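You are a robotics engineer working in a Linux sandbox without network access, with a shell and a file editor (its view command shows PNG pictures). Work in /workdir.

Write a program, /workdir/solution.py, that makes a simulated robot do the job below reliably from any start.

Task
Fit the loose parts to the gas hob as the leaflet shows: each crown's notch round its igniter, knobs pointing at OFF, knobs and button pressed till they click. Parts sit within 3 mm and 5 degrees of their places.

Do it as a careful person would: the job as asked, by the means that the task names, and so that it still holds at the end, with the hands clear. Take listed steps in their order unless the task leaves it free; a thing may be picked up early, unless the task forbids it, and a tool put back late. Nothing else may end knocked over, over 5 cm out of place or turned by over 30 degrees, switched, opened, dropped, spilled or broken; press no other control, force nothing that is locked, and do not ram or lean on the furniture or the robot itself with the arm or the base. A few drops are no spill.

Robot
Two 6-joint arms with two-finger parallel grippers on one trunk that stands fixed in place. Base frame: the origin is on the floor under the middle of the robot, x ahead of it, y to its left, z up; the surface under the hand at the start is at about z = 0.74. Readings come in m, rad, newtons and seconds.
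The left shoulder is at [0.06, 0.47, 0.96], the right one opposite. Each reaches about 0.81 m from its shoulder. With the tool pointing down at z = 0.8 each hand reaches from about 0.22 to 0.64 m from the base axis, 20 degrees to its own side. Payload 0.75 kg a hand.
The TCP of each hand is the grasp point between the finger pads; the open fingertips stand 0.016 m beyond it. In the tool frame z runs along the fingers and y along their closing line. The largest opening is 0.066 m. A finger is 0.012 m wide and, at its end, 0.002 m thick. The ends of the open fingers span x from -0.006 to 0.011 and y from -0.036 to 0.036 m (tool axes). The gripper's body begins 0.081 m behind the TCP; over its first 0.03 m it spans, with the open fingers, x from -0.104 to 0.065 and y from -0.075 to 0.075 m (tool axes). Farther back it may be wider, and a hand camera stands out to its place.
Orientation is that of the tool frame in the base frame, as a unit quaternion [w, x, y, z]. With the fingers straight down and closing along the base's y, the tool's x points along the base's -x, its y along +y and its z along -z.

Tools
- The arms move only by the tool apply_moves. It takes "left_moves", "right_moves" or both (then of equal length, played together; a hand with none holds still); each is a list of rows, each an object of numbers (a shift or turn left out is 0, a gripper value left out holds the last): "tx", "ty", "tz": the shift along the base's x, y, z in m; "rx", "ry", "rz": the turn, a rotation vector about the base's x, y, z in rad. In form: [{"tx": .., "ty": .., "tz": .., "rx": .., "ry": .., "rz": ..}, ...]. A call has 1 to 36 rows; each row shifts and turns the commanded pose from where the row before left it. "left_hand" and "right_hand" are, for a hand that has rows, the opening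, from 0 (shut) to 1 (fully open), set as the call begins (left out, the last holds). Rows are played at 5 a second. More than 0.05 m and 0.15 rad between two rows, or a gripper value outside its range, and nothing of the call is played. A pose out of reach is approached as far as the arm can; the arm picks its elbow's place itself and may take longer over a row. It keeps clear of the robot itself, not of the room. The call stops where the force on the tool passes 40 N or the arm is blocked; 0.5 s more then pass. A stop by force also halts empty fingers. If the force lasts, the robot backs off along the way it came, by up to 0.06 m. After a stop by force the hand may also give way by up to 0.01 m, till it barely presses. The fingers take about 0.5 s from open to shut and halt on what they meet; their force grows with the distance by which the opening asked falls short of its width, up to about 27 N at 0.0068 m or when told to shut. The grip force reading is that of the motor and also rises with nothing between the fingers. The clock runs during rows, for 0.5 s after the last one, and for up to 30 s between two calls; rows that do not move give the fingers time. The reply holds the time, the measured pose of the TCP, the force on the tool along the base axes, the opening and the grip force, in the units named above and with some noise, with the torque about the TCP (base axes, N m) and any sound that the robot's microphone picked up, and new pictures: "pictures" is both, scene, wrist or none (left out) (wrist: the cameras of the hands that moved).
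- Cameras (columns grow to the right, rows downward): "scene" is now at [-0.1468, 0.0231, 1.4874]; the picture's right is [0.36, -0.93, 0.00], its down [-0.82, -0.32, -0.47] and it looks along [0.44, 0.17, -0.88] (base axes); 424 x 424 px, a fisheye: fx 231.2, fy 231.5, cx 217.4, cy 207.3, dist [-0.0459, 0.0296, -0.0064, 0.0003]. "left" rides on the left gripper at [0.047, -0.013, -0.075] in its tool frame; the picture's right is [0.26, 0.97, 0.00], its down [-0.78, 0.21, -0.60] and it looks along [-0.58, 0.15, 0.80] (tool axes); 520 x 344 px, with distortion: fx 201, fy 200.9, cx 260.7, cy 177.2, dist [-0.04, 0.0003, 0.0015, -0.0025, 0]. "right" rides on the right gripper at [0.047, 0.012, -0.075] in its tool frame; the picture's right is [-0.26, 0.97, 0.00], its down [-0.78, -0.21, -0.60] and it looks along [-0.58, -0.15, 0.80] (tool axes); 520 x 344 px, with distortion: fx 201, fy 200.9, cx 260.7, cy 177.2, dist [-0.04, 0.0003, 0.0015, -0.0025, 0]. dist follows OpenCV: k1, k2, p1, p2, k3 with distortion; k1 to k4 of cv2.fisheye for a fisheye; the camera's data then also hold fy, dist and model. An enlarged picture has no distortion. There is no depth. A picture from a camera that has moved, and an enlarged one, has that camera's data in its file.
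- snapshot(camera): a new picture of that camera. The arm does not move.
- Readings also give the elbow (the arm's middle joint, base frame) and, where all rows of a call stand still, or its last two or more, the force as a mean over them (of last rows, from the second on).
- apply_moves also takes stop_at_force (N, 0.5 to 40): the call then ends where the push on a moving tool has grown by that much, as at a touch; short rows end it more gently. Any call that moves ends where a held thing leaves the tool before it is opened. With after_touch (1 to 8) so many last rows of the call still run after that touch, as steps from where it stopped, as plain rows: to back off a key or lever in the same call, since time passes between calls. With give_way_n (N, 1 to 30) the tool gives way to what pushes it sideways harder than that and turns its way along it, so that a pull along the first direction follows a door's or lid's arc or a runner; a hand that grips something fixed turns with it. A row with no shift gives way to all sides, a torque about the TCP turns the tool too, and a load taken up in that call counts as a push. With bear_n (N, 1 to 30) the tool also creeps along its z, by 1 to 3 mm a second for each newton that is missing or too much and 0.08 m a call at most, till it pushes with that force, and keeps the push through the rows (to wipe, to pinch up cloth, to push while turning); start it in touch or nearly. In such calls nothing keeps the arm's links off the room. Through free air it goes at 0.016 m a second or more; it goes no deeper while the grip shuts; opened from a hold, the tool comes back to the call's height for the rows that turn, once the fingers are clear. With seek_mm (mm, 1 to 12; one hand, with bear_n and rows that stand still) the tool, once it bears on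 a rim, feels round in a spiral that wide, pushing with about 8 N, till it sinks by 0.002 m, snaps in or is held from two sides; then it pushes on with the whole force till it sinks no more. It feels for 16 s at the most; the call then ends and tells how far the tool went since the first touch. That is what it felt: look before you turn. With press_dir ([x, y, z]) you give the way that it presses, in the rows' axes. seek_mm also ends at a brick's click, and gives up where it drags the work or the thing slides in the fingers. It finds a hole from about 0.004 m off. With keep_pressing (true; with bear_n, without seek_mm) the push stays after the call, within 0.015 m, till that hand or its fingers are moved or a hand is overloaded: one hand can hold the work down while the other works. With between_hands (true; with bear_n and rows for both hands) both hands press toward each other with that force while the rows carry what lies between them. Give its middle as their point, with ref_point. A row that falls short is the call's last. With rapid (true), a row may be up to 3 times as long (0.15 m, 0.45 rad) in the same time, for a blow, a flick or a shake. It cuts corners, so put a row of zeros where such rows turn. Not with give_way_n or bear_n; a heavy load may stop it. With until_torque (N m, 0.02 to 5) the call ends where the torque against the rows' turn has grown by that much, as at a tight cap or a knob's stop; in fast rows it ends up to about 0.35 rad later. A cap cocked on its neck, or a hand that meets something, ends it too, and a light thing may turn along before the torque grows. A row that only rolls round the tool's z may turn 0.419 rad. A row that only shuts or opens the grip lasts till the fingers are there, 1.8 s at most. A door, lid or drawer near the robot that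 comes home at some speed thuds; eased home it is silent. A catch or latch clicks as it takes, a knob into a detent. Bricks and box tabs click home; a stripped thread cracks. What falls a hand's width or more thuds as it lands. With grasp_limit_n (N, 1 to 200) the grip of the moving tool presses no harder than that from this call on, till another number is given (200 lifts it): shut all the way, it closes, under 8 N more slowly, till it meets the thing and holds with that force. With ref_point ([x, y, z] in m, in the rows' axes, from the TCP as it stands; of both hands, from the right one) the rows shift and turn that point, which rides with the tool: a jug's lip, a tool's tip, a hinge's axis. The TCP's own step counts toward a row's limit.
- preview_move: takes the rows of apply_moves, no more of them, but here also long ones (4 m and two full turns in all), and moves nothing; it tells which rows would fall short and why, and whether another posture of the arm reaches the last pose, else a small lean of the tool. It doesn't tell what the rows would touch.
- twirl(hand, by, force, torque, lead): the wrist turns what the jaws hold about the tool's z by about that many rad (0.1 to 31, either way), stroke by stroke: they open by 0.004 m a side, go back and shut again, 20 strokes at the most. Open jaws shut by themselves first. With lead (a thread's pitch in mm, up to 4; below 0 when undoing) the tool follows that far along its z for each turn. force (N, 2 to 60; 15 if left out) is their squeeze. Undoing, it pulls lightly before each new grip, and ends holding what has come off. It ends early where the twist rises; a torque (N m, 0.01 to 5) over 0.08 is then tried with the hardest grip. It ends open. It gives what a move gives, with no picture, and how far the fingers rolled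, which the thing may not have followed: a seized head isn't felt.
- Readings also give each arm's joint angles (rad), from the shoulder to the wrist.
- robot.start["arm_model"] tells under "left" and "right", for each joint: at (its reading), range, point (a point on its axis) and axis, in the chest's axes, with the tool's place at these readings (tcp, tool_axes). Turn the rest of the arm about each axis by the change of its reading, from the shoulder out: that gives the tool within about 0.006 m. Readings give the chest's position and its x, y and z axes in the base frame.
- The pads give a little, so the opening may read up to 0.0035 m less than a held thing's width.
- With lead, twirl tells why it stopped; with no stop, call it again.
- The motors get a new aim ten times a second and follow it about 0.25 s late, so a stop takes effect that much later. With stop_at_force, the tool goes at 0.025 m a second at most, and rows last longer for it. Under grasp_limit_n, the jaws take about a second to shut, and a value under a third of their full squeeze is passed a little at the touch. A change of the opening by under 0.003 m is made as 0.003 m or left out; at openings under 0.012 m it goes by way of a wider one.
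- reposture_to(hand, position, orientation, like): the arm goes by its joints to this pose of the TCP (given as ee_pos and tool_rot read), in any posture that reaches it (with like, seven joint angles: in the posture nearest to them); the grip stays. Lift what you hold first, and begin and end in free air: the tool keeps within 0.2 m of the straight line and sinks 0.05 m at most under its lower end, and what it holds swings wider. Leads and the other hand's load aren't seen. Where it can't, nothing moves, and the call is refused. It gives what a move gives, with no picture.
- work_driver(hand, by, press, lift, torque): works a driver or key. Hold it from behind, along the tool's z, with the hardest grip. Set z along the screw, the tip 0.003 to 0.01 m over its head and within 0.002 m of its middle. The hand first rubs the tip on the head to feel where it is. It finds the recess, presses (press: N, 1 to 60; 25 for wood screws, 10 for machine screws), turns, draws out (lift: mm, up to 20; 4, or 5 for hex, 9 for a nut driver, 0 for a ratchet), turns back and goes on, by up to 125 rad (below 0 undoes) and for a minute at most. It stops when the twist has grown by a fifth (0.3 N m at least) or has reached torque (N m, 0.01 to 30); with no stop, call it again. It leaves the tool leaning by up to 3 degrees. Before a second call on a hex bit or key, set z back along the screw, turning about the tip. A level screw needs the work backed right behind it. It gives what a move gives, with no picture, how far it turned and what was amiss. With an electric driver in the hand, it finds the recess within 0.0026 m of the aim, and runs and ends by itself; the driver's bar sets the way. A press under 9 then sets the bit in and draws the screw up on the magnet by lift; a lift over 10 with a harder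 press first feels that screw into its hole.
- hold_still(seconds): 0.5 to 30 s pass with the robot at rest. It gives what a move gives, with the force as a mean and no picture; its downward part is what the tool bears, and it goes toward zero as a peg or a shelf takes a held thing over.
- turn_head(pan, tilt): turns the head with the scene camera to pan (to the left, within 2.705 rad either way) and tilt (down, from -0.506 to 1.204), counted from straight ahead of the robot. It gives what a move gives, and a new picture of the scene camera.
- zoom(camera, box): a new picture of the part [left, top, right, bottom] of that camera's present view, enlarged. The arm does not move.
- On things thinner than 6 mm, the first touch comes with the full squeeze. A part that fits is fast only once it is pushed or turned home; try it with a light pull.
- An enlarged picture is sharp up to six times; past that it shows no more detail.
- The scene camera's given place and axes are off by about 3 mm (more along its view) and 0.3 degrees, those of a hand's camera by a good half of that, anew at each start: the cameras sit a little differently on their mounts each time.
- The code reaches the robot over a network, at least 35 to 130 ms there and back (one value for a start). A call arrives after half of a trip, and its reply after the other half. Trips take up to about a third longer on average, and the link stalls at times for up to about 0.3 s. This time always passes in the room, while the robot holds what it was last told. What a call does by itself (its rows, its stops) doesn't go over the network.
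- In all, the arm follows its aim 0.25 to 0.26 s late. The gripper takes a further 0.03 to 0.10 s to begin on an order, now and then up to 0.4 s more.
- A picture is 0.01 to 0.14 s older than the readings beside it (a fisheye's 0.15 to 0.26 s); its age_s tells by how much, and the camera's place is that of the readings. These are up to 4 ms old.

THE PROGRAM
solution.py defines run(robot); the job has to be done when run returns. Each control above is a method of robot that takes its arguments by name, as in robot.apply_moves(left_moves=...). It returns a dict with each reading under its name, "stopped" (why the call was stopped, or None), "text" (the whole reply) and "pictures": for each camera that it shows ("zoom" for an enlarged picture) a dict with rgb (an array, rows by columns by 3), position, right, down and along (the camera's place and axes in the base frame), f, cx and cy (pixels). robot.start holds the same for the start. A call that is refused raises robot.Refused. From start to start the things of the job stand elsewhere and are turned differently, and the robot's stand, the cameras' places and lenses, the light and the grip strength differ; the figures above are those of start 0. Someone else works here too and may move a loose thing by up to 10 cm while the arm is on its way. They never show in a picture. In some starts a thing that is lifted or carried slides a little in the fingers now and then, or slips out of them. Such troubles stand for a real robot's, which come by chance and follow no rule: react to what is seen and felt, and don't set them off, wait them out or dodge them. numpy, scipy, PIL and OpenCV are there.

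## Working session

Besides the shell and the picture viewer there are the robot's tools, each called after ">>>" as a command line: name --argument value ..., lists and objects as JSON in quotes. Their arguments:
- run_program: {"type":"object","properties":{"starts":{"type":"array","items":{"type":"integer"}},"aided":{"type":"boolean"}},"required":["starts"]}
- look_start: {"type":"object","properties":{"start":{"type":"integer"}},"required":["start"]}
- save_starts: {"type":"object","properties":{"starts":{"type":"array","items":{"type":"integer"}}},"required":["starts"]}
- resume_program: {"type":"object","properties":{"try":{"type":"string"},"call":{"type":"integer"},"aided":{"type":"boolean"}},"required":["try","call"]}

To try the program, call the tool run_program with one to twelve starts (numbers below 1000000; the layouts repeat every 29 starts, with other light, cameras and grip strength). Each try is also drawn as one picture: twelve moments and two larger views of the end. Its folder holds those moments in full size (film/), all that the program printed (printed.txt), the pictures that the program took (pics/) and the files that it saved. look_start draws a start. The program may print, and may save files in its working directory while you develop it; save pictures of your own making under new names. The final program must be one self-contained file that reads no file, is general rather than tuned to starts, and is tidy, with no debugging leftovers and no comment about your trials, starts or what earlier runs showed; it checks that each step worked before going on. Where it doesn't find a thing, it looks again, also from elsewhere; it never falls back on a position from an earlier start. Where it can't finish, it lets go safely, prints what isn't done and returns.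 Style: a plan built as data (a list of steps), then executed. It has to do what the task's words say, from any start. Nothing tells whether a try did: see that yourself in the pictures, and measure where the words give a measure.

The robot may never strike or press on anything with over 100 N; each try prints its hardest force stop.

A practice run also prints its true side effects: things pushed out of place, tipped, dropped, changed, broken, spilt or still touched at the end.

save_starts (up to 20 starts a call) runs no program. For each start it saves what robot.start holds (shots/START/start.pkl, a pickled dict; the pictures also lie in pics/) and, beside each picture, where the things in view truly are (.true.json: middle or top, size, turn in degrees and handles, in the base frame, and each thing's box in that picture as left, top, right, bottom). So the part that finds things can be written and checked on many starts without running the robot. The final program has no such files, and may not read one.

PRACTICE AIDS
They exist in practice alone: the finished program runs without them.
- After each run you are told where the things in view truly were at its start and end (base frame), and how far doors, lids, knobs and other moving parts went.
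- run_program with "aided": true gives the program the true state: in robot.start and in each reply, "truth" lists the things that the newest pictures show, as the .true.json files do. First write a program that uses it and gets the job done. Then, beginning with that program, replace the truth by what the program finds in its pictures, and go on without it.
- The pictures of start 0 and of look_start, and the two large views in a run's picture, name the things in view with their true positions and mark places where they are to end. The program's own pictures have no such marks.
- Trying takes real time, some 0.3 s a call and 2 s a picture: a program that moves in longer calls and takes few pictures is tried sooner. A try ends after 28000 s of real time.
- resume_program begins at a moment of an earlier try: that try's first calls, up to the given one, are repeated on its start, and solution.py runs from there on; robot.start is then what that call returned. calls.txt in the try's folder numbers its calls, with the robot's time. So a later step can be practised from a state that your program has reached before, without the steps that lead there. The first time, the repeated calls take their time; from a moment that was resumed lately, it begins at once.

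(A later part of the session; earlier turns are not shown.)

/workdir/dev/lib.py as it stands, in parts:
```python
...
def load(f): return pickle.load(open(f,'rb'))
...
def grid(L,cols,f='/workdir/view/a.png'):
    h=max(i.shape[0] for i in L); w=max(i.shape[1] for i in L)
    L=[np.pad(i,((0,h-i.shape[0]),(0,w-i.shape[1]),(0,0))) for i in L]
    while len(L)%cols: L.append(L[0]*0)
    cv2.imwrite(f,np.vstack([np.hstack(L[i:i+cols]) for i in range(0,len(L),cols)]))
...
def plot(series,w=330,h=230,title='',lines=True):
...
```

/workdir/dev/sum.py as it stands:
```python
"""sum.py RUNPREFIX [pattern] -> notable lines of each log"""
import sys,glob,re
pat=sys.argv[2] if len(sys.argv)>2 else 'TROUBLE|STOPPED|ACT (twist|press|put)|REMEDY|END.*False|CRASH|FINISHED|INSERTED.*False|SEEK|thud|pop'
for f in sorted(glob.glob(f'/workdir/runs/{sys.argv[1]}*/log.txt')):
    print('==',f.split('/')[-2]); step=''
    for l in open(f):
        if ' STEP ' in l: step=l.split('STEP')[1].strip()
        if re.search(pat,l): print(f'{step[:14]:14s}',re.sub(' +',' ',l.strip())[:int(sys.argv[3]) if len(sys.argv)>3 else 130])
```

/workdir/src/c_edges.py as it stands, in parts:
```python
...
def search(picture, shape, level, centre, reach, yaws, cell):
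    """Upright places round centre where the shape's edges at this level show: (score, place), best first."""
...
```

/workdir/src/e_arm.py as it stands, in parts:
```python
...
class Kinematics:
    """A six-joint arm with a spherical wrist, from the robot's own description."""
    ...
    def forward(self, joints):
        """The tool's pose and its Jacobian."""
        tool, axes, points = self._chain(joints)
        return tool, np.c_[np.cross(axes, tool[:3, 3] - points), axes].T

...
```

```bash
cd /workdir; sed -n 1,150p runs/017_start4/log.txt | grep -v spot | cut -c1-200
```

```text
   1   cross left [0.27 0.47 1.08] miss [-0.8 1.1 7.7 -0.8 -0.3 0.3]
   2   cross right [ 0.27 -0.47  1.08] miss [1.1 -1.2 3.9 0.3 -0.6 -0.5]
   4   fit 4 hob m0.94 n558 [-6.5 -2.7 2.5 -0.2 -0.1 0.1] 
  19   ADOPT 46 sightings -> 13
  20   cross right [ 0.355 -0.042  1.02 ] miss [-4.7 0.2 -6.4 -0.2 0.4 0.3]
  21   fit 21 hob m0.77 n378 [17.2 -22.7 -2.2 -0.9 1.4 -6.3] 
  22   cross right [ 0.355 -0.042  0.93 ] miss [1.2 -1.7 -1.8 -0.4 0.7 -0.1]
  23   fit 23 hob m0.73 n348 [-0.0 -0.5 -0.7 0.2 0.1 -0.1] 
  24   cross right [0.401 0.024 0.93 ] miss [0.2 -0.1 -9.3 -1.3 -0.1 -0.0]
  25   fit 25 hob m0.73 n216 [0.5 0.9 0.5 0.1 -0.1 -0.0] 
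  26   cross right [ 0.27 -0.47  1.08] miss [-2.2 1.7 2.2 0.1 -0.8 -0.1]
  27   cross left [0.367 0.239 1.02 ] miss [0.7 2.5 -3.5 0.2 0.5 -0.1]
  28   fit 28 hob m0.72 n298 [10.9 -1.9 6.4 2.1 -3.0 -4.5] 
  29   cross left [0.367 0.239 0.93 ] miss [-0.6 -1.2 -1.5 0.7 0.1 -0.2]
  30   fit 30 hob m0.79 n278 [-1.4 -1.3 -0.1 -0.0 -0.0 -0.3] 
  31   cross left [0.431 0.191 0.93 ] miss [0.4 -0.9 -6.1 0.2 0.8 -0.1]
  32   fit 32 hob m0.72 n77 [-0.3 -0.8 -0.2 -0.1 0.0 -0.1] 
  32   ACT find
  32  HOB [0.4875 0.1493 0.783 ] 0.05 [0.49  0.15  0.773] leaflet [259.9 -37.3 -43.0 0.0 0.0 -2.7] [(array([-0.019, -0.   ,  0.001,  0.064,  0.019,  0.054,  0.001,  0.003, -0.003]), np.float64(0.94)),
  32  part knob [-125.0 -341.3 -43.3 0.1 -0.1 -36.1] False
  32  part knob [-24.5 -443.2 -43.2 0.0 0.1 -48.1] False
  32  part knob [-133.5 -475.7 -43.7 -0.0 0.0 -82.6] False
  32  part small cap [-101.2 -603.6 -44.6 0.2 0.1 0.0] True
  32  part pan support [-108.4 348.4 -39.3 0.1 -0.2 41.9] False
  32  part medium crown [-36.9 -336.1 -42.2 -0.2 -0.2 102.3] False
  32  part medium cap [66.7 -459.8 -43.8 0.3 0.2 0.0] True
  32  part medium cap [207.2 -448.7 -43.3 0.2 0.3 0.0] True
  32  part pan support [108.9 347.0 -37.9 0.0 -0.0 22.1] False
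  32  part small crown [61.8 -309.6 -41.7 -0.1 -0.1 100.5] False
  32  part spark button [138.7 -551.0 -43.2 0.1 0.1 -0.0] True
  32  part medium crown [201.8 -324.0 -41.5 0.1 0.0 0.0] False
  32  part pan support [70.2 552.1 -37.5 0.1 -0.0 -45.6] False
  32  STEP front crown
  33   cross left [0.27 0.47 1.08] miss [0.4 -1.2 -3.0 -0.1 0.4 -0.3]
  34   cross right [ 0.53  -0.181  0.843] miss [-3.9 -1.2 -5.1 -1.6 1.4 0.3]
  35    fit 35 small crown m0.71 n181 [4.8 -3.4 -1.0 -0.0 0.2 0.2] mark 0.57
  35   MEASURE small crown True True at [66.1 -312.7 751.5] yaw 100.6 tilt 0.0 TRUE [66.0 -311.0 751.0] yaw 101 tilt 0 ERR [0.1 -1.7 0.5] -0.4
  35   LEG right small crown from [66.1 -312.7 -43.0 0.0 0.0 100.7] to [-90.5 -120.0 0.0 0.0 0.0 135.0] relay cost 2.9 tilt 16 q [ 0.56  0.87  1.19 -0.03  0.82  0.25]
  36    cross right [ 0.542 -0.169  0.833] miss [-0.4 2.9 -9.1 -0.8 2.7 0.4]
  37     fit 37 small crown m0.75 n182 [-0.3 3.0 -0.4 0.1 0.2 -0.0] mark 0.56
  37    MEASURE small crown True True at [65.7 -310.2 751.5] yaw 100.6 tilt 0.0 TRUE [66.0 -311.0 751.0] yaw 101 tilt 0 ERR [-0.3 0.8 0.5] -0.4
  40    settle True [0.1 0.4 -3.1 -0.1 0.1 -0.1] F [12.  8. -6.] n 3
  41     fit 41 small crown m0.75 n176 [0.3 0.6 -0.8 0.0 0.1 0.0] mark 0.55
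  41    MEASURE small crown True True at [65.9 -309.7 751.5] yaw 100.6 tilt 0.0 TRUE [66.0 -311.0 751.0] yaw 101 tilt 0 ERR [-0.1 1.3 0.5] -0.4
  41    settle True [-0.2 -0.2 3.2 -0.1 0.1 -0.2] F [12.  8. -6.] n 0
  42   steer [-0.3 0.3 3.5] dz -8.2 F [1. 1. 3.]
  43   steer [0.1 0.3 0.1] dz -16.0 F [2. 1. 4.]
  44   grip 0.0 -> 42.8 [-0.2 -0.2 -0.7 -0.0 -0.0 0.1]
  45   line  [-2.1 -1.0 -7.8 -0.5 0.7 -0.1] F [ 1.  1. -7.] n 1
  46   cross right [0.397 0.03  0.85 ] miss [1.0 -0.5 1.2 0.5 0.1 0.2]
  47    fit 47 small crown m0.65 n123 [0.0 1.0 -5.2 0.4 -0.0 0.0] mark 0.13
  48    fit 48 hob m0.78 n225 [0.1 0.8 0.9 0.0 0.1 -0.1] 
  48   HELD small crown slid [0.7 0.4 5.2 -0.2 -0.3 0.1] at [-90.8 -119.6 826.9] yaw 135.3 tilt 1.0 TRUE [-90.0 -119.0 829.0] yaw 135 tilt 1 ERR [-0.8 -0.6 -2.1] 0.3
  50   settle True [-0.7 0.6 0.5 0.1 0.1 -0.1] F [3. 1. 4.] n 2
  51   steer [-0.3 -0.7 -2.3] dz -4.0 F [-3. -4.  3.]
  52   steer [0.3 0.3 -0.3] dz -4.0 F [0. 1. 3.]
  53   steer [0.9 0.8 2.3] dz -3.9 F [4. 4. 8.]
  54   line  [-0.0 0.1 -0.0 0.0 0.0 -0.0] F [-4. -7.  5.] n 1
  55   grip 56.0 -> 55.8 [-0.2 0.1 -0.7 -0.1 -0.1 -0.0]
  56   line  [-0.9 -0.4 -3.7 -0.2 0.0 0.1] F [ 2.  1. -7.] n 1
  56   LEG left small crown from [-90.5 -120.0 0.0 0.0 0.0 135.0] to [-88.0 60.0 2.3 -0.0 -0.0 -180.0] final cost 0.4 tilt 8 q [ 0.93  0.79  1.18 -0.04  1.02 -0.2 ]
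  57    cross right [ 0.27 -0.47  1.08] miss [3.6 3.8 19.6 -0.2 -1.9 0.1]
  58    cross left [0.395 0.033 0.877] miss [-2.7 -0.5 -8.4 0.7 0.8 -0.3]
  59     fit 59 small crown m0.68 n164 [-1.1 2.1 2.6 -0.5 -0.1 -0.4] mark 0.65
  59    MEASURE small crown True True at [-92.3 -117.8 794.5] yaw 134.5 tilt 0.0 TRUE [-91.0 -118.0 797.0] yaw 135 tilt 0 ERR [-1.3 0.2 -2.5] -0.5
  63    settle True [1.3 -0.0 1.5 -0.2 -0.3 0.1] F [ 10. -14.  -4.] n 4
  64     fit 64 small crown m0.67 n154 [-0.1 0.1 0.5 -0.3 0.1 0.2] mark 0.73
  64    MEASURE small crown True True at [-92.4 -117.6 794.5] yaw 134.7 tilt 0.0 TRUE [-91.0 -118.0 797.0] yaw 135 tilt 0 ERR [-1.4 0.4 -2.5] -0.3
  65    settle True [-0.0 0.5 2.5 -0.3 -0.1 0.4] F [-3.  5.  2.] n 1
  66   steer [-0.4 0.0 -0.4] dz -7.5 F [ 2. -2.  4.]
  67   steer [-1.0 0.0 1.0] dz -12.1 F [ 2. -2.  4.]
  68   grip 0.0 -> 42.8 [-0.0 0.4 -0.7 0.2 -0.1 -0.1]
  69   line  [-1.2 1.6 -7.3 0.7 0.6 -0.2] F [ 1. -0. -7.] n 1
  70   cross left [0.401 0.208 0.861] miss [2.7 -2.0 9.4 0.5 -0.9 0.4]
  71    fit 71 small crown m0.73 n140 [-0.9 -0.1 -0.0 0.1 -0.1 -0.3] mark 0.78
  72    fit 72 hob m0.81 n122 [-1.1 -0.5 -0.2 -0.1 0.0 -0.3] 
  72   HELD small crown slid [0.9 -0.4 -0.1 -0.1 -0.0 0.3] at [-84.8 58.5 852.5] yaw -179.7 tilt 1.2 TRUE [-84.0 58.0 855.0] yaw -180 tilt 1 ERR [-0.8 0.5 -2.5] 0.3
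  75   settle True [0.8 0.6 -0.1 0.1 0.3 0.4] F [-8.  7.  1.] n 3
  76    fit 76 small crown m0.70 n135 [-0.0 -0.0 0.0 -0.1 -0.0 0.2] mark 0.93
  77    fit 77 hob m0.76 n85 [-0.6 -0.1 -0.2 -0.0 0.1 -0.0] 
  77   HELD small crown slid [-0.0 -0.0 -0.0 0.1 -0.0 -0.2] at [-86.5 60.8 817.6] yaw -179.5 tilt 0.1 TRUE [-86.0 61.0 820.0] yaw -180 tilt 0 ERR [-0.5 -0.2 -2.4] 0.5
  77   settle True [1.2 0.7 0.0 -0.0 0.2 0.5] F [-8.  7.  1.] n 0
  78    steer [2.5 -0.9 1.8] dz -13.0 F [ 2. -1.  3.]
  79    steer [-0.3 -0.7 -1.2] dz 0.0 F [0. 0. 2.]
  80    steer [-0.5 -0.1 -0.3] dz 0.0 F [-1. -0.  2.]
  81    steer [-0.9 1.8 -0.3] dz 0.0 F [-4.  3.  2.]
  82    steer [0.2 0.7 0.3] dz 0.0 F [-2.  3.  2.]
  83    steer [0.7 -1.3 1.9] dz -4.0 F [0. 0. 7.]
  84    steer [1.8 -2.3 4.1] dz -4.0 F [-0. -0. 10.]
  85     STOPPED apply_moves stopped in row 3 (left hand): it sank and bears again, or is held from two sides; the commanded pose is now the measured one
  86    SEEK [-3.0 1.0 -9.1 -0.4 -0.8 0.7] [-1. -0.  6.]
  87     fit 87 small crown m0.68 n129 [0.0 0.2 2.1 0.6 0.1 0.4] mark 0.74
  88     fit 88 hob m0.75 n84 [-0.1 -0.1 0.0 -0.1 0.0 0.0] 
  88    HELD small crown slid [-0.3 0.2 -2.1 -0.6 0.3 -0.3] at [-88.4 59.2 795.9] yaw -178.7 tilt 0.6 TRUE [-88.0 59.0 799.0] yaw -178 tilt 0 ERR [-0.4 0.2 -3.1] -0.7
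  88   INSERTED front crown True [-0.4 -0.9 -0.9 -0.4 -0.4 1.3]
  89   line  [0.0 0.0 0.0 0.0 0.0 0.0] F [-0. -0.  7.] n 1
```

```bash
cd /workdir; python3 dev/sum.py 017_start4 | head -24; python3 dev/sum.py 017_start1/ 2>/dev/null; python3 dev/sum.py 017_start1 "TROUBLE|STOPPED|END.*False|CRASH|FINISHED|INSERTED.*False|thud|pop|ACT (press|put)" 110| head -60
```

```text
== 017_start4
front crown    85 STOPPED apply_moves stopped in row 3 (left hand): it sank and bears again, or is held from two sides; the commanded pose is now
front crown    86 SEEK [-3.0 1.0 -9.1 -0.4 -0.8 0.7] [-1. -0. 6.]
rear left cap  347 CHECK rear left cap REMEDY [0.3 0.9 -2.6 0.2 0.0] [88.0 146.0 810.0] yaw 78 tilt 0 ERR [0.3 -0.1 -4.6] 0.0
middle knob    582 SEEK [2.5 1.7 -13.4 -0.3 -0.0 -0.7] [-1. -8. 7.]
middle knob    592 CHECK middle knob REMEDY [0.7 0.1 -1.2 0.1 13.0] [-138.0 -140.0 801.0] yaw 13 tilt 0 ERR [0.7 0.1 -3.6] 0.0
middle knob    595 CHECK middle knob REMEDY [-2.3 -3.2 -2.1 0.3 13.9] [-138.0 -140.0 801.0] yaw 13 tilt 0 ERR [-2.2 -3.2 -4.5] 0.9
middle knob    595 ACT twist
middle knob    619 CHECK middle knob REMEDY [-0.1 -0.2 -0.2 0.1 13.3] [-138.0 -140.0 801.0] yaw 13 tilt 0 ERR [-0.1 -0.2 -2.6] 0.3
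middle knob    622 CHECK middle knob REMEDY [0.3 -3.6 0.4 0.3 12.6] [-138.0 -140.0 801.0] yaw 13 tilt 0 ERR [0.4 -3.6 -2.0] -0.4
middle knob    622 ACT twist
middle knob    647 CHECK middle knob REMEDY [0.0 -0.2 -0.4 0.2 13.3] [-138.0 -140.0 801.0] yaw 13 tilt 0 ERR [0.0 -0.2 -2.8] 0.3
middle knob    650 CHECK middle knob REMEDY [0.2 -3.5 0.5 0.4 13.4] [-138.0 -140.0 801.0] yaw 13 tilt 0 ERR [0.3 -3.5 -1.9] 0.4
middle knob    650 ACT twist
middle knob    674 CHECK middle knob REMEDY [-0.1 -0.2 -0.2 0.2 13.1] [-138.0 -140.0 801.0] yaw 13 tilt 0 ERR [-0.2 -0.2 -2.6] 0.1
middle knob    677 CHECK middle knob REMEDY [0.3 -3.4 0.4 0.4 13.5] [-138.0 -140.0 801.0] yaw 13 tilt 0 ERR [0.4 -3.3 -2.0] 0.5
middle knob    677 ACT twist
middle knob    701 CHECK middle knob REMEDY [0.0 -0.1 -0.5 0.1 13.4] [-138.0 -140.0 801.0] yaw 13 tilt 0 ERR [-0.0 -0.1 -2.9] 0.4
middle knob    704 CHECK middle knob REMEDY [0.4 -3.1 0.3 0.2 13.1] [-138.0 -140.0 801.0] yaw 13 tilt 0 ERR [0.4 -3.1 -2.1] 0.1
middle knob    704 ACT twist
middle knob    732 CHECK middle knob REMEDY [-0.1 -0.2 -0.3 0.2 13.1] [-138.0 -140.0 801.0] yaw 13 tilt 0 ERR [-0.2 -0.2 -2.7] 0.1
middle knob    735 CHECK middle knob REMEDY [0.4 -3.2 0.5 0.3 13.4] [-138.0 -140.0 801.0] yaw 13 tilt 0 ERR [0.5 -3.2 -1.9] 0.4
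middle knob    735 ACT twist
middle knob    757 CHECK middle knob REMEDY [-0.0 -0.2 -0.4 0.1 13.3] [-138.0 -140.0 801.0] yaw 13 tilt 0 ERR [-0.0 -0.2 -2.8] 0.3
== 017_start1
front crown    69 TROUBLE the small crown lies otherwise than planned for
front crown    73 TROUBLE the small crown lies otherwise than planned for
rear right cro 208 STOPPED apply_moves stopped in row 3 (left hand): it sank and bears again, or is held from two sides; the 
right knob     611 TROUBLE the knob lies otherwise than planned for
right knob     1109 END right knob False 2001s
right knob     1867 END right knob False 3436s
spark button   1877 FINISHED 3446s clock 2611.1
== 017_start10
front crown    73 TROUBLE the small crown lies otherwise than planned for
rear left cap  290 STOPPED apply_moves stopped in row 6 (right hand): the held thing left the tool; the commanded pose is now
rear left cap  290 TROUBLE the part slipped out of the fingers
rear left cap  291 TROUBLE the medium cap isn't where it was
right knob     1090 END right knob False 1916s
left knob      1231 TROUBLE the knob isn't where it was
spark button   1276 STOPPED apply_moves stopped in row 6 (right hand): the force on the tool passed its limit at 42 N (the re
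spark button   1292 TROUBLE the spark button lies otherwise than planned for
spark button   1301 TROUBLE the spark button lies otherwise than planned for
spark button   1310 TROUBLE the spark button lies otherwise than planned for
spark button   1323 TROUBLE the spark button isn't where it was
spark button   1634 END spark button False 3004s
right knob     2195 END right knob False 3906s
spark button   2201 END spark button False 3912s
spark button   2202 FINISHED 3914s clock 3571.2Traceback (most recent call last):
  File "/workdir/dev/sum.py", line 8, in <module>
    if re.search(pat,l): print(f'{step[:14]:14s}',re.sub(' +',' ',l.strip())[:int(sys.argv[3]) if len(sys.argv)>3 else 130])
                         ~~~~~^^^^^^^^^^^^^^^^^^^^^^^^^^^^^^^^^^^^^^^^^^^^^^^^^^^^^^^^^^^^^^^^^^^^^^^^^^^^^^^^^^^^^^^^^^^^^^
BrokenPipeError: [Errno 32] Broken pipe
```

```bash
cd /workdir; sed -i 's/^import sys,glob,re/import sys,glob,re,signal; signal.signal(signal.SIGPIPE,signal.SIG_DFL)/; s/{sys.argv\[1\]}\*\/log.txt/{sys.argv[1]}{"" if "start" in sys.argv[1] else "*"}\/log.txt/' dev/sum.py; cat > dev/lg.sh <<'EOF'
#!/bin/sh
# lg.sh RUN from to [grep -v pattern]
awk -v a=$2 -v b=$3 '$1>=a && $1<=b' /workdir/runs/$1/log.txt | grep -Ev "${4:-^$}" | sed -E 's/ +/ /g' | cut -c1-${5:-175}
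EOF
chmod +x dev/lg.sh; dev/lg.sh 017_start4 562 622; dev/lg.sh 017_start5 548 572 "fit "
```

```text
 562 steer [-1.0 0.1 1.0] dz -22.3 F [-1. 1. 5.]
 563 grip 0.0 -> 34.6 [-0.0 0.0 -0.2 0.1 -0.2 -0.3]
 564 line [0.5 0.2 -2.5 0.1 0.1 -0.3] F [ 0. -1. -7.] n 1
 565 cross right [0.35 0.011 0.854] miss [1.1 -0.0 -2.3 -0.1 0.7 0.4]
 566 fit 566 knob m0.74 n105 [-0.2 0.6 -1.2 0.0 -0.3 0.2] mark 1.00
 567 fit 567 hob m0.78 n83 [-0.2 -0.2 0.2 -0.1 -0.0 -0.0] 
 567 HELD knob slid [-0.3 0.4 1.2 0.2 -0.1 -0.2] at [-138.4 -138.5 840.7] yaw 0.7 tilt 0.4 TRUE [-139.0 -139.0 844.0] yaw 1 tilt 0 ERR [0.6 0.5 -3.3] -0.3
 571 settle True [-1.0 0.0 -0.4 -0.0 0.1 -0.2] F [ 7. 10. -5.] n 4
 572 fit 572 knob m0.72 n102 [-0.1 -0.0 0.0 0.1 0.0 -0.2] mark 1.00
 573 fit 573 hob m0.72 n69 [-0.0 -0.3 -0.0 -0.0 0.0 -0.0] 
 573 HELD knob slid [0.0 0.0 -0.0 -0.1 -0.0 0.2] at [-140.5 -138.6 820.1] yaw -0.3 tilt 0.1 TRUE [-140.0 -139.0 824.0] yaw 0 tilt 0 ERR [-0.5 0.4 -3.9] -0.3
 573 settle True [-1.0 0.2 -0.4 0.0 0.1 -0.3] F [ 7. 10. -5.] n 0
 574 steer [0.7 1.9 5.7] dz -5.6 F [0. 0. 4.]
 575 steer [0.4 0.3 -2.0] dz 0.0 F [-0. -0. 2.]
 576 steer [0.2 0.0 -0.3] dz 0.0 F [0. 2. 2.]
 577 steer [-0.3 -0.9 1.9] dz -4.0 F [2. 2. 4.]
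 578 steer [-0.7 -1.5 0.5] dz -4.0 F [-2. -3. 3.]
 579 steer [-0.6 -1.4 2.7] dz -4.0 F [-1. -3. 4.]
 580 steer [-0.2 -0.7 3.4] dz -4.0 F [-3. -6. 6.]
 582 SEEK [2.5 1.7 -13.4 -0.3 -0.0 -0.7] [-1. -8. 7.]
 583 fit 583 knob m0.76 n98 [-0.8 -0.9 2.6 0.2 0.5 14.0] mark 1.00
 584 fit 584 hob m0.66 n66 [-0.0 -0.2 -0.0 -0.0 0.0 -0.0] 
 584 HELD knob slid [0.9 0.2 -2.8 -2.3 0.1 -13.8] at [-138.4 -139.0 798.9] yaw 13.0 tilt 0.2 TRUE [-138.0 -140.0 802.0] yaw 13 tilt 0 ERR [-0.4 1.0 -3.1] -0.0
 584 INSERTED middle knob True [-0.4 1.0 0.3 -0.2 0.2 13.0]
 585 push 8 [0.2 -0.1 -0.3 -0.0 -0.0 0.2] [ -4. -12. 20.]
 586 TEXT heard: snap
 586 push 14 [-0.0 -0.5 -0.9 0.1 -0.2 -0.1] [-1. -5. 23.]
 587 line [-0.1 0.2 -0.1 -0.1 0.1 0.0] F [-2. -6. 13.] n 1
 588 grip 48.0 -> 47.2 [-1.8 -0.1 -4.0 -0.2 0.1 0.5]
 589 line [-8.7 -3.0 -24.4 -1.9 1.2 1.1] F [ 7. 11. -19.] n 1
 590 cross right [ 0.343 -0.005 0.882] miss [-3.4 6.0 10.9 -0.9 -1.5 -0.4]
 591 fit 591 knob m0.62 n110 [1.8 -0.7 -1.6 0.3 -0.2 0.1] mark 1.00
 592 fit 592 hob m0.69 n91 [0.5 0.2 0.3 -0.0 -0.1 0.0] 
 592 MEASURE knob True True at [-137.3 -139.9 797.4] yaw 13.0 tilt 0.1 TRUE [-138.0 -140.0 801.0] yaw 13 tilt 0 ERR [0.7 0.1 -3.6] 0.0
 592 CHECK middle knob REMEDY [0.7 0.1 -1.2 0.1 13.0] [-138.0 -140.0 801.0] yaw 13 tilt 0 ERR [0.7 0.1 -3.6] 0.0
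 593 cross right [0.311 0.014 0.873] miss [-0.7 1.4 4.4 -3.3 2.0 -1.3]
 594 fit 594 knob m0.72 n124 [-3.0 -3.3 -0.9 -0.0 0.2 0.9] mark 1.00
 595 fit 595 hob m0.12 n17 [0.2 -0.3 -0.1 -0.0 -0.0 -0.0] 
 595 MEASURE knob True True at [-140.2 -143.2 796.5] yaw 13.9 tilt 0.3 TRUE [-138.0 -140.0 801.0] yaw 13 tilt 0 ERR [-2.2 -3.2 -4.5] 0.9
 595 CHECK middle knob REMEDY [-2.3 -3.2 -2.1 0.3 13.9] [-138.0 -140.0 801.0] yaw 13 tilt 0 ERR [-2.2 -3.2 -4.5] 0.9
 595 ACT twist
 595 LEG left knob from [-140.3 -143.2 1.5 0.1 0.3 13.9] to [-140.3 -143.2 1.5 0.1 0.3 0.1] final cost 0.3 tilt 8 q [ 1.04 0.77 1.24 -0.05 0.97 -0.11]
 596 cross right [ 0.27 -0.47 1.08] miss [2.6 3.6 11.1 -1.3 1.3 0.0]
 597 cross left [0.345 0.01 0.869] miss [-3.4 1.2 -4.8 0.5 0.0 -0.4]
 598 fit 598 knob m0.76 n133 [2.8 2.2 1.7 -0.6 -0.3 -0.8] mark 1.00
 599 fit 599 hob m0.84 n76 [0.3 -0.7 -0.1 -0.2 -0.1 -0.0] 
 599 MEASURE knob True True at [-137.9 -140.1 797.6] yaw 13.1 tilt 0.3 TRUE [-138.0 -140.0 801.0] yaw 13 tilt 0 ERR [0.1 -0.1 -3.4] 0.1
 601 settle True [0.7 -0.7 -2.2 -0.1 -0.0 -0.1] F [ 1. -3. -5.] n 2
 602 fit 602 knob m0.74 n130 [0.1 -0.3 0.6 -0.1 0.0 -0.0] mark 1.00
 603 fit 603 hob m0.77 n85 [0.1 -0.2 0.0 -0.1 -0.0 -0.0] 
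 603 MEASURE knob True True at [-137.8 -140.3 798.2] yaw 13.0 tilt 0.4 TRUE [-138.0 -140.0 801.0] yaw 13 tilt 0 ERR [0.2 -0.3 -2.8] 0.0
 603 settle True [0.6 -0.4 3.1 -0.0 -0.0 -0.1] F [ 1. -3. -5.] n 0
 604 steer [1.2 -1.6 4.9] dz -8.1 F [ 0. -2. 4.]
 605 steer [0.5 -0.2 -1.8] dz 0.0 F [-1. 2. 2.]
 606 steer [-0.7 1.0 1.5] dz -26.1 F [ 1. -2. 4.]
 607 steer [0.1 -0.0 0.5] dz -1.5 F [ 1. -3. 5.]
 608 grip 0.0 -> 34.6 [-1.9 -0.9 -0.6 -0.0 0.1 -0.1]
 609 fit 609 knob m0.71 n96 [-1.5 -0.5 -0.2 0.2 0.2 -0.7] mark 1.00
 610 fit 610 hob m0.58 n8 [0.1 -0.3 0.1 0.0 0.0 -0.0] 
 610 HELD knob slid [0.3 -1.6 0.1 0.1 0.3 0.7] at [-138.1 -140.5 798.0] yaw 12.3 tilt 0.3 TRUE [-138.0 -140.0 801.0] yaw 13 tilt 0 ERR [-0.1 -0.5 -3.0] -0.7
 613 settle False [-1.1 -0.1 -0.5 -0.1 0.1 -0.1] F [ 7. -15. -1.] n 3
 614 line [-0.1 0.1 -0.0 0.2 -0.2 -0.6] F [ 0. -4. -7.] n 1
 615 grip 48.0 -> 48.2 [4.2 3.4 -1.0 0.0 -0.4 -0.4]
 616 line [-0.1 0.2 -5.0 0.4 0.3 -0.2] F [ 0. -0. -6.] n 1
 617 cross left [0.342 0.021 0.881] miss [2.0 -2.0 2.8 2.3 -0.6 -0.3]
 618 fit 618 knob m0.73 n129 [0.8 0.2 0.7 0.1 -0.3 13.5] mark 1.00
 619 fit 619 hob m0.70 n94 [-0.5 -0.3 -0.8 -0.2 0.1 0.0] 
 619 MEASURE knob True True at [-138.1 -140.2 798.4] yaw 13.3 tilt 0.1 TRUE [-138.0 -140.0 801.0] yaw 13 tilt 0 ERR [-0.1 -0.2 -2.6] 0.3
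 619 CHECK middle knob REMEDY [-0.1 -0.2 -0.2 0.1 13.3] [-138.0 -140.0 801.0] yaw 13 tilt 0 ERR [-0.1 -0.2 -2.6] 0.3
 620 cross left [ 0.31 -0.004 0.87 ] miss [-2.8 -4.6 15.1 2.3 1.9 1.2]
 621 fit 621 knob m0.74 n130 [0.4 -3.4 0.7 -0.2 0.3 -0.7] mark 1.00
 622 fit 622 hob m0.19 n25 [0.4 -0.3 0.1 -0.0 -0.1 -0.0] 
 622 MEASURE knob True True at [-137.6 -143.6 799.0] yaw 12.6 tilt 0.3 TRUE [-138.0 -140.0 801.0] yaw 13 tilt 0 ERR [0.4 -3.6 -2.0] -0.4
 622 CHECK middle knob REMEDY [0.3 -3.6 0.4 0.3 12.6] [-138.0 -140.0 801.0] yaw 13 tilt 0 ERR [0.4 -3.6 -2.0] -0.4
 622 ACT twist
 622 LEG left knob from [-137.7 -143.6 4.0 -0.2 0.3 12.7] to [-137.7 -143.6 4.0 -0.2 0.3 0.1] final cost 0.4 tilt 8 q [ 1.03 0.77 1.24 -0.05 0.97 -0.14]
 549 HELD knob slid [-0.0 -0.0 0.0 0.0 -0.0 0.0] at [-138.9 -193.3 818.0] yaw -0.3 tilt 0.2 TRUE [-139.0 -194.0 821.0] yaw 0 tilt 0 ERR [0.1 0.7 -3.0] -0.3
 549 settle True [-0.3 0.6 -1.6 -0.2 -0.1 -0.3] F [ 0. -2. 4.] n 0
 550 steer [0.0 0.5 0.0] dz -4.4 F [-1. 0. 5.]
 551 steer [-0.1 0.5 -0.2] dz 0.0 F [ 0. -0. 2.]
 552 steer [0.7 0.0 -0.2] dz 0.0 F [ 2. -4. 3.]
 553 steer [0.6 0.0 -0.1] dz 0.0 F [ 1. -1. 3.]
 554 steer [0.5 0.1 -0.1] dz 0.0 F [0. 0. 2.]
 555 steer [-0.9 0.4 1.6] dz -4.0 F [ 2. -1. 4.]
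 556 steer [-0.6 0.3 3.0] dz -4.0 F [ 2. -3. 6.]
 557 steer [-0.0 -0.0 3.0] dz -4.0 F [ 2. -3. 5.]
 558 steer [-0.1 -0.2 1.7] dz -4.0 F [-1. 1. 4.]
 559 steer [-0.1 -0.3 3.5] dz -4.0 F [ 2. -3. 5.]
 561 HELD knob slid [0.0 -0.0 -0.0 0.0 -0.1 -0.0] at [-138.7 -194.2 805.6] yaw -0.8 tilt 0.9 TRUE [-138.0 -195.0 809.0] yaw -1 tilt 1 ERR [-0.7 0.8 -3.4] 0.2
 561 INSERTED right knob True [-0.6 0.6 7.0 -0.9 -0.1 -0.8]
 562 push 8 [0.1 0.1 -0.7 0.0 -0.2 0.0] [ 3. -3. 5.]
 563 push 14 [-0.6 0.9 -3.1 0.2 0.1 0.3] [ 6. -7. 8.]
 564 push 20 [0.0 0.0 -0.5 0.1 -0.1 0.2] [ 8. -9. 18.]
 565 push 26 [-1.3 2.8 -5.7 0.7 0.3 0.3] [ 11. -11. 14.]
 566 TEXT heard: snap
 566 push 32 [-0.0 -0.2 -1.1 -0.2 -0.0 0.1] [ 8. -8. 28.]
 567 line [0.2 0.1 0.3 0.1 -0.1 0.0] F [ 1. -2. 5.] n 1
 568 grip 48.0 -> 47.6 [-0.1 0.4 -0.3 0.1 0.1 0.2]
 569 line [-0.2 1.0 -3.0 0.3 0.2 -0.1] F [-0. 2. -6.] n 1
 570 cross left [0.293 0.22 0.891] miss [1.2 -0.5 2.2 1.1 -0.6 0.6]
 572 MEASURE knob True True at [-137.8 -194.7 797.8] yaw -15.1 tilt 0.1 TRUE [-138.0 -195.0 801.0] yaw -15 tilt 0 ERR [0.2 0.3 -3.2] -0.1
 572 CHECK right knob REMEDY [0.2 0.3 -0.8 0.1 -15.1] [-138.0 -195.0 801.0] yaw -15 tilt 0 ERR [0.2 0.3 -3.2] -0.1
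```

```bash
cd /workdir; cat > dev/kn.py <<'EOF'
import sys,glob,re
for f in sorted(glob.glob(f'/workdir/runs/{sys.argv[1]}*/log.txt')):
    o=''; on=False; seen=set()
    for l in open(f):
        n=l.split()[0]
        if ' STEP ' in l:
            if o: print(f.split('/')[-2][4:],o)
            s=l.split('STEP')[1].strip(); on='knob' in s and s not in seen; seen.add(s); o=s[:1]+' ' if on else ''; fin=False
        if not on: continue
        if 'LEG' in l and 'final' in l: o=o[:2]+l.split()[2][0].upper()+re.search(r'tilt (\S+)',l)[1]+' '+n+' '; fin=True
        if not fin: continue
        if 'HELD' in l:
            m=re.search(r'slid \[(.*?)\] at \[(.*?)\] yaw (\S+) tilt (\S+)',l); sl=m[1].split(); o+=f'H(y{m[3]} t{m[4]} s{sl[2]}) '
        if 'SEEK' in l: o+='SEEK '
        if 'INSERTED' in l: o+='I'+re.search(r'\[(\S+ \S+ \S+)',l)[1]+'] '
        if 'push' in l: o+='p'+l.split()[2]+':'+l.split('[')[1].split()[2]+' '
        if 'snap' in l: o+='* '
        if 'CHECK' in l: o+='=> '+re.search(r'\[(.*?)\]',l)[1].split()[-1]; on=False
EOF
python3 dev/kn.py 017
```

```text
start1 r R16 556 H(y2.8 t1.8 s0.9) H(y5.0 t2.3 s-0.4) H(y-7.7 t0.1 s-0.0) H(y-0.3 t0.3 s-0.1) H(y-0.6 t0.9 s-0.1) I-0.2 1.4 9.9] p8:-6.7 p14:-3.6 * p20:-2.5 => -3.0
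start1 m L8 1138 H(y-3.1 t2.6 s3.1) H(y-0.4 t0.4 s0.5) H(y-0.8 t0.9 s0.0) I0.5 -0.6 0.6] p8:-1.0 p14:-0.4 * p20:-1.2 => -1.0
start1 l L10 1203 H(y-2.0 t4.0 s3.2) H(y-0.0 t0.3 s-0.1) H(y-0.4 t1.0 s0.1) I0.6 0.4 0.2] p8:-0.6 * p14:-0.8 => 0.5
start10 r R16 536 H(y-1.5 t2.4 s1.6) H(y-1.0 t0.2 s-0.1) H(y1.0 t0.9 s0.1) I0.2 0.8 0.5] p8:-0.3 p14:-0.3 p20:-1.2 * p26:-5.1 => -7.3
start10 m L0 1113 H(y1.1 t2.7 s2.1) H(y-1.6 t3.1 s3.0) H(y-0.2 t0.5 s0.1) H(y0.3 t1.1 s-0.1) I0.0 -0.1 0.8] p8:-1.4 p14:-0.5 * p20:-1.0 => 0.0
start10 l L0 1180 H(y-0.7 t1.0 s5.1) H(y0.0 t0.2 s-0.1) H(y-0.2 t0.1 s0.0) I1.0 -1.6 10.0] p8:-0.8 p14:-6.8 p20:-3.4 * p26:-1.6 => -1.8
start3 r L0 471 H(y0.1 t0.7 s-0.9) H(y0.6 t0.4 s-0.0) H(y0.2 t0.6 s-0.0) I-0.1 0.1 1.0] p8:-1.1 * p14:-1.3 => -0.2
start3 m L0 542 H(y-5.6 t1.9 s3.7) H(y-0.4 t0.0 s0.0) SEEK H(y-4.3 t3.3 s-1.5) I0.2 -0.3 -0.6] * p8:-1.2 => -3.8
start3 l L0 1097 H(y-0.9 t1.4 s3.8) H(y0.4 t0.3 s-0.0) H(y-0.3 t0.5 s-0.2) I-0.0 -0.9 -0.3] p8:-0.1 p14:-0.1 p20:-1.4 p26:-4.3 * p32:-1.1 => -10.6
start4 r R1 511 H(y0.7 t0.4 s2.8) H(y0.1 t0.3 s0.0) H(y0.4 t0.2 s-0.1) I0.4 0.2 0.0] p8:-0.1 p14:-0.2 * p20:-2.6 => 0.8
start4 m R8 553 H(y0.7 t0.4 s1.2) H(y-0.3 t0.1 s-0.0) SEEK H(y13.0 t0.2 s-2.8) I-0.4 1.0 0.3] p8:-0.3 * p14:-0.9 => 13.0
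start4 l L0 2039 H(y-1.4 t3.5 s-0.1) H(y-3.0 t1.9 s-0.0) H(y-3.6 t2.1 s0.1) H(y-3.1 t3.3 s0.4) H(y-5.9 t9.0 s-0.2) I-0.9 1.2 0.8] p8:-0.5 p14:-0.3 p20:-0.8 p26:-2.1 p32:-3.3 p38:0.2 => -9.7
start5 r L0 530 H(y-0.4 t1.6 s1.1) H(y-0.3 t0.2 s0.0) H(y-0.8 t0.9 s-0.0) I-0.6 0.6 7.0] p8:-0.7 p14:-3.1 p20:-0.5 p26:-5.7 * p32:-1.1 => -15.1
start5 m L0 648 H(y-0.2 t1.3 s0.4) H(y-0.3 t0.3 s-0.0) H(y-0.7 t1.2 s-0.1) I0.9 -0.1 9.7] p8:-1.5 p14:-2.4 p20:-4.5 p26:-1.9 * p32:-4.0 => -12.8
start5 l Lnan 1216 H(y1.6 t2.6 s1.0) H(y0.1 t0.2 s0.0) H(y-0.3 t0.4 s-0.0) I-0.5 0.7 0.0] p8:-0.1 p14:-0.3 p20:-0.1 * p26:-1.4 => -0.1
start6 r L0 504 H(y-0.0 t1.0 s-0.0) H(y-0.1 t0.2 s-0.0) H(y-0.1 t0.2 s-0.1) I0.3 -0.5 0.8] p8:-0.3 p14:-0.4 * p20:-0.9 => -1.3
start6 m Lnan 573 H(y-0.1 t1.6 s0.5) H(y-0.2 t0.4 s-0.1) H(y-0.3 t0.7 s-0.0) I-0.0 -1.0 9.5] p8:-3.0 p14:-2.0 p20:-3.5 p26:-1.5 * p32:-1.2 => 0.2
start6 l L30 618 H(y-6.0 t2.7 s0.6) H(y1.5 t0.2 s-0.1) H(y-1.6 t0.6 s-0.1) I0.4 -0.4 0.2] p8:-0.5 * p14:-1.0 => 5.6
start7 r R16 520 H(y-0.3 t2.6 s0.4) H(y0.4 t0.3 s0.0) H(y0.5 t0.4 s-0.1) I-0.2 0.7 11.2] H(y0.6 t0.7 s-0.0) H(y-0.0 t0.2 s-0.0) SEEK H(y-2.6 t0.8 s-0.6) I-0.5 -0.3 1.7] * p8:-1.5 => -1.1
start7 m L8 597 H(y-2.4 t0.4 s3.6) H(y0.7 t0.7 s0.2) H(y0.1 t1.4 s-0.1) I1.5 -0.5 9.8] p8:-5.4 p14:-4.7 * p20:-1.0 => -2.1
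start7 l L10 662 H(y-1.5 t3.1 s3.4) H(y-0.4 t0.2 s0.0) SEEK H(y-0.1 t0.2 s0.0) I0.7 -0.1 -0.2] * p8:-0.9 => 0.1
start8 r L0 632 H(y-2.3 t0.5 s2.6) H(y0.5 t0.3 s0.0) H(y-0.5 t0.4 s-0.1) I0.1 -0.1 0.5] p8:-0.6 * p14:-1.2 => -0.8
start8 m L0 700 H(y-1.5 t0.4 s2.7) H(y-0.2 t0.3 s-0.0) H(y-0.0 t0.4 s-0.0) I0.1 0.1 -0.1] p8:-0.2 p14:-0.1 * p20:-1.3 => 0.1
start8 l L0 805 H(y-0.8 t0.3 s-0.0) H(y0.1 t0.2 s-0.0) H(y1.0 t0.5 s-0.0) I0.3 -0.2 0.2] p8:-0.3 p14:-0.2 * p20:-0.9 => 1.4
```

```bash
cd /workdir; cat dev/e5.py; cat dev/rec.py; grep -l rec.pkl dev/*.py; ls runs/010_start0 runs/011_start0
```

```text
def run(robot):
    b=B(robot); h='left'; K=Kinematics(robot.start['arm_model'][h],np.array(robot.start['chest position']))
    def rd(): return pose(*b.pose(h))
    cmd=[rd()]; rec=[]
    def to(T,extra=0,n=None,**k):
        g=gap(cmd[0],T); b.rel(h,g[:3],g[3:],extra=extra,n=n,**k); cmd[0]=T
        rec.append((K.solve(T)[0],K.solve(rd())[0],np.array(b.r[h+'_joint angles'])[TURNING],b.r[h+'_ft_force'],b.r[h+'_ft_torque'],b.r['clock']))
    rng=np.random.default_rng(1)
    for P,R in [([.35,.3,.87],Rz(-.5)@DOWN),([.58,.1,.87],Rz(-.6)@Ry(-.45)@DOWN)]:
        T=pose(P,R); to(T); q0=K.solve(T)[0]
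        for i in range(3): to(T,extra=3)
        for u in list(np.arange(1,11))+list(np.arange(9,-11,-1))+list(np.arange(-9,1)):
            to(K.forward(q0+u*np.array([.002,.002,.002,.004,.004,.004]))[0])
        for i in range(25):
            to(K.forward(q0+rng.normal(size=6)*np.array([.012,.012,.012,.025,.025,.025]))[0])
    pickle.dump(rec,open('rec.pkl','wb')); b.done()
import pickle,time
np.set_printoptions(precision=4,suppress=True,linewidth=170)
def keep(n,pics,**k):
    D=[]
    for i,p in enumerate(pics):
        d=dict(p.__dict__); d['_blurred']={}; D.append(d)
    pickle.dump((D,k),open(n+'.pkl','wb'))
def mmdeg(g): return (g*[1e3,1e3,1e3,57.3,57.3,57.3]).round(1)
dev/e5.py
dev/e6.py
dev/e8.py
dev/t13.py
dev/t8.py
dev/t9.py
runs/010_start0:
calls.txt
film
film.png
log.pkl
pics
printed.txt
rec.pkl
solution.py

runs/011_start0:
calls.txt
film
film.png
log.pkl
pics
printed.txt
rec.pkl
solution.py
```

```bash
cd /workdir; cat > dev/t24.py <<'EOF'
exec(open('dev/lib.py').read())
L=[]
for s in (0,7):
    rec=load(f'runs/010_start{s}/rec.pkl'); st=load(f'shots/{s}/start.pkl'); K=Kinematics(st['arm_model']['left'],np.array(st['chest position']))
    qc=np.array([r[0] for r in rec]); q=np.array([r[1] for r in rec]); tau=np.array([-K.forward(r[1])[1].T@np.r_[r[3],r[4]] for r in rec]); sl=qc-q; n=len(rec)//2
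    for j in range(6):
        L.append(plot([(tau[:n,j],sl[:n,j]*1e3),(tau[n:,j],sl[n:,j]*1e3)],title=f's{s} j{j}',lines=False))
        for a in (slice(0,n),slice(n,None)):
            c=np.polyfit(tau[a,j],sl[a,j],1); print(s,j,'K %.0f off %.4f res %.4f  slack sd %.4f range %.4f %.4f'%(1/c[0],c[1],np.std(sl[a,j]-np.polyval(c,tau[a,j])),sl[a,j].std(),sl[a,j].min(),sl[a,j].max()))
grid(L,6)
EOF
python3 dev/t24.py
```

```text
0 0 K 147 off 0.0124 res 0.0031  slack sd 0.0034 range 0.0050 0.0195
0 0 K 405 off 0.0065 res 0.0029  slack sd 0.0030 range 0.0007 0.0117
0 1 K 170 off 0.0098 res 0.0043  slack sd 0.0089 range -0.0074 0.0220
0 1 K 262 off -0.0031 res 0.0116  slack sd 0.0132 range -0.0322 0.0184
0 2 K 364 off -0.0043 res 0.0035  slack sd 0.0057 range -0.0153 0.0090
0 2 K 438 off -0.0153 res 0.0070  slack sd 0.0091 range -0.0471 -0.0028
0 3 K 94 off -0.0201 res 0.0033  slack sd 0.0036 range -0.0294 -0.0121
0 3 K 77 off -0.0243 res 0.0038  slack sd 0.0041 range -0.0356 -0.0162
0 4 K 863 off -0.0131 res 0.0042  slack sd 0.0043 range -0.0214 -0.0052
0 4 K -3419 off 0.0001 res 0.0062  slack sd 0.0062 range -0.0108 0.0149
0 5 K 49 off 0.0224 res 0.0042  slack sd 0.0043 range 0.0123 0.0361
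0 5 K 40 off 0.0198 res 0.0044  slack sd 0.0046 range 0.0086 0.0287
7 0 K 306 off 0.0099 res 0.0027  slack sd 0.0027 range 0.0030 0.0150
7 0 K 3013 off 0.0048 res 0.0028  slack sd 0.0028 range -0.0001 0.0099
7 1 K 144 off 0.0176 res 0.0048  slack sd 0.0079 range 0.0012 0.0298
7 1 K 224 off 0.0017 res 0.0104  slack sd 0.0120 range -0.0240 0.0197
7 2 K 480 off -0.0060 res 0.0038  slack sd 0.0048 range -0.0137 0.0060
7 2 K 689 off -0.0161 res 0.0055  slack sd 0.0064 range -0.0364 -0.0035
7 3 K 58 off -0.0214 res 0.0034  slack sd 0.0042 range -0.0291 -0.0122
7 3 K 57 off -0.0246 res 0.0041  slack sd 0.0045 range -0.0333 -0.0138
7 4 K 752 off -0.0184 res 0.0045  slack sd 0.0046 range -0.0272 -0.0090
7 4 K 1667 off -0.0022 res 0.0057  slack sd 0.0058 range -0.0177 0.0070
7 5 K 63 off 0.0224 res 0.0040  slack sd 0.0041 range 0.0124 0.0300
7 5 K 60 off 0.0207 res 0.0041  slack sd 0.0042 range 0.0124 0.0319
```

View /workdir/view/a.png

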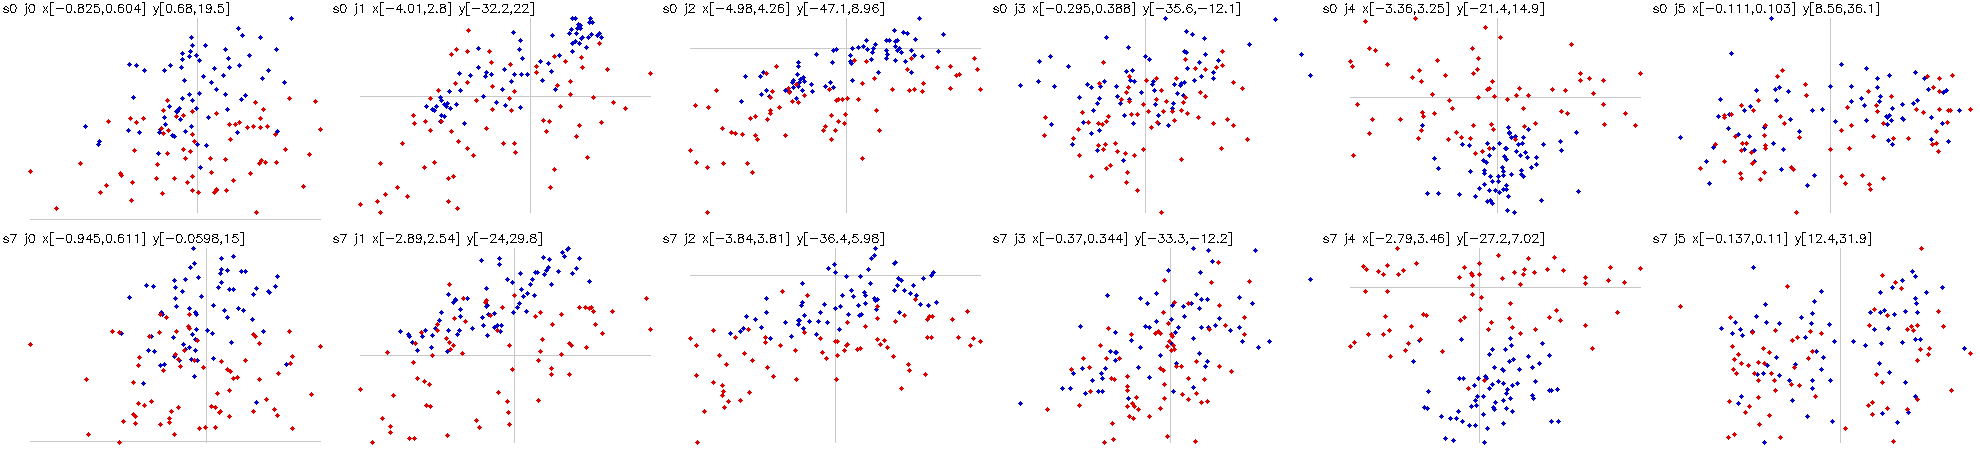

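```bash
cd /workdir; cat dev/t8.py | head -30; cat dev/t9.py | head -30; cat dev/e6.py; grep -n "def rel" -A14 dev/base0.py
```

```text
exec(open('dev/lib.py').read())
L=[]
for s in [0,7]:
  rec=load(f'runs/010_start{s}/rec.pkl'); n=len(rec)//2
  C=np.array([r[0] for r in rec])*1e3; Q=np.array([r[1] for r in rec])*1e3
  if s==0: print((Q-C)[:4].round(1))
  for j in range(6):
    L.append(plot([(C[a+3:a+44,j]-C[a,j],Q[a+3:a+44,j]-C[a,j]) for a in (0,n)],w=280,title='j%d'%j))
  for j in range(6):
    L.append(plot([((C[a+44:a+n,j]-Q[a+43:a+n-1,j]),(Q[a+44:a+n,j]-Q[a+43:a+n-1,j])) for a in (0,n)],w=280,lines=False,title='j%d'%j))
grid(L,6)
exec(open('dev/lib.py').read())
K=Kinematics(load('shots/0/start.pkl')['arm_model']['left'],np.array([0,0,.96])); print(K.limits,K.signs)
rec=load('runs/011_start0/rec.pkl'); L=[]
for j in (4,3,0,2,1):
    R=rec['j%d'%j]; C=np.array([K.solve(r[0])[0] for r in R]); Q=np.array([r[2] for r in R]); P=np.array([r[1][:3,3] for r in R])
    J=K.forward(C[0])[1]; q=(P-P[0])@J[:3,j]/(J[:3,j]@J[:3,j])
    L.append(plot([((C[:,j]-C[0,j])*1e3,(Q[:,j]-Q[0,j])*1e3),((C[:,j]-C[0,j])*1e3,q*1e3)],title='j%d'%j,w=400,h=300))
for t in ('rep','rep5'): print(t); print(np.array([gap(r[0],r[1]) for r in rec[t]])*1e3)
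print(np.array([np.r_[gap(r[0],r[1])*1e3,(r[2]-rec['down'][0][2])*1e3] for r in rec['down']]).round(1))
grid(L,3)
def run(robot):
    b=B(robot); h='left'; K=Kinematics(robot.start['arm_model'][h],np.array(robot.start['chest position']))
    def rd(): return pose(*b.pose(h))
    cmd=[rd()]; rec={}
    def to(tag,T,extra=0,n=None,**k):
        g=gap(cmd[0],T); b.rel(h,g[:3],g[3:],extra=extra,n=n,**k); cmd[0]=T
        rec.setdefault(tag,[]).append((T,rd(),np.array(b.r[h+'_joint angles'])[TURNING],b.r[h+'_ft_force'],b.r['clock']))
    T=pose([.45,.25,.87],Rz(-.5)@DOWN); to('x',T); q0=K.solve(T)[0]; e=np.eye(6)
    for j,s in [(4,.0015),(3,.0015),(0,.001),(2,.0015),(1,.002)]:
        for u in list(range(0,20))+list(range(20,-1,-1)): to('j%d'%j,K.forward(q0+u*s*e[j])[0])
    for i in range(8):
        to('up',shifted(T,[0,0,.02])); to('rep',T)
    for i in range(8):
        to('up',shifted(T,[0,0,.02])); to('rep5',T,n=5)
    for i in range(20): to('down',shifted(T,[0,0,-.001*i]))
    pickle.dump(rec,open('rec.pkl','wb')); b.done()
28:    def rel(s,h,d,r=(0,0,0),hand=None,n=None,step=0.04,extra=0,**k):
29-        if hand is not None: k[h+'_hand']=hand
30-        return s.call('apply_moves',**{h+'_moves':rows(d,r,n,step)+[{'tx':0.}]*extra},**k)
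31-    def go(s,h,p,R,it=1,**k):
32-        for i in range(it):
33-            p0,R0=s.pose(h)
34-            r=s.rel(h,np.array(p)-p0,Rot.from_matrix(R@R0.T).as_rotvec(),**k)
35-        return r
36-    def save(s,n,p):
37-        cv2.imwrite(n+'.png',p['rgb'][:,:,::-1]); p=dict(p); p['read']={a:b for a,b in s.r.items() if a not in('pictures','text')}
38-        pickle.dump(p,open(n+'.pkl','wb')); return p
39-    def snap(s,c,n): return s.save(n,s.call('snapshot',camera=c)['pictures'][c])
40-    def zoom(s,c,box,n): return s.save(n,s.call('zoom',camera=c,box=[int(round(b)) for b in box])['pictures']['zoom'])
41-    def done(s): pickle.dump(s.log,open('log.pkl','wb'))
```

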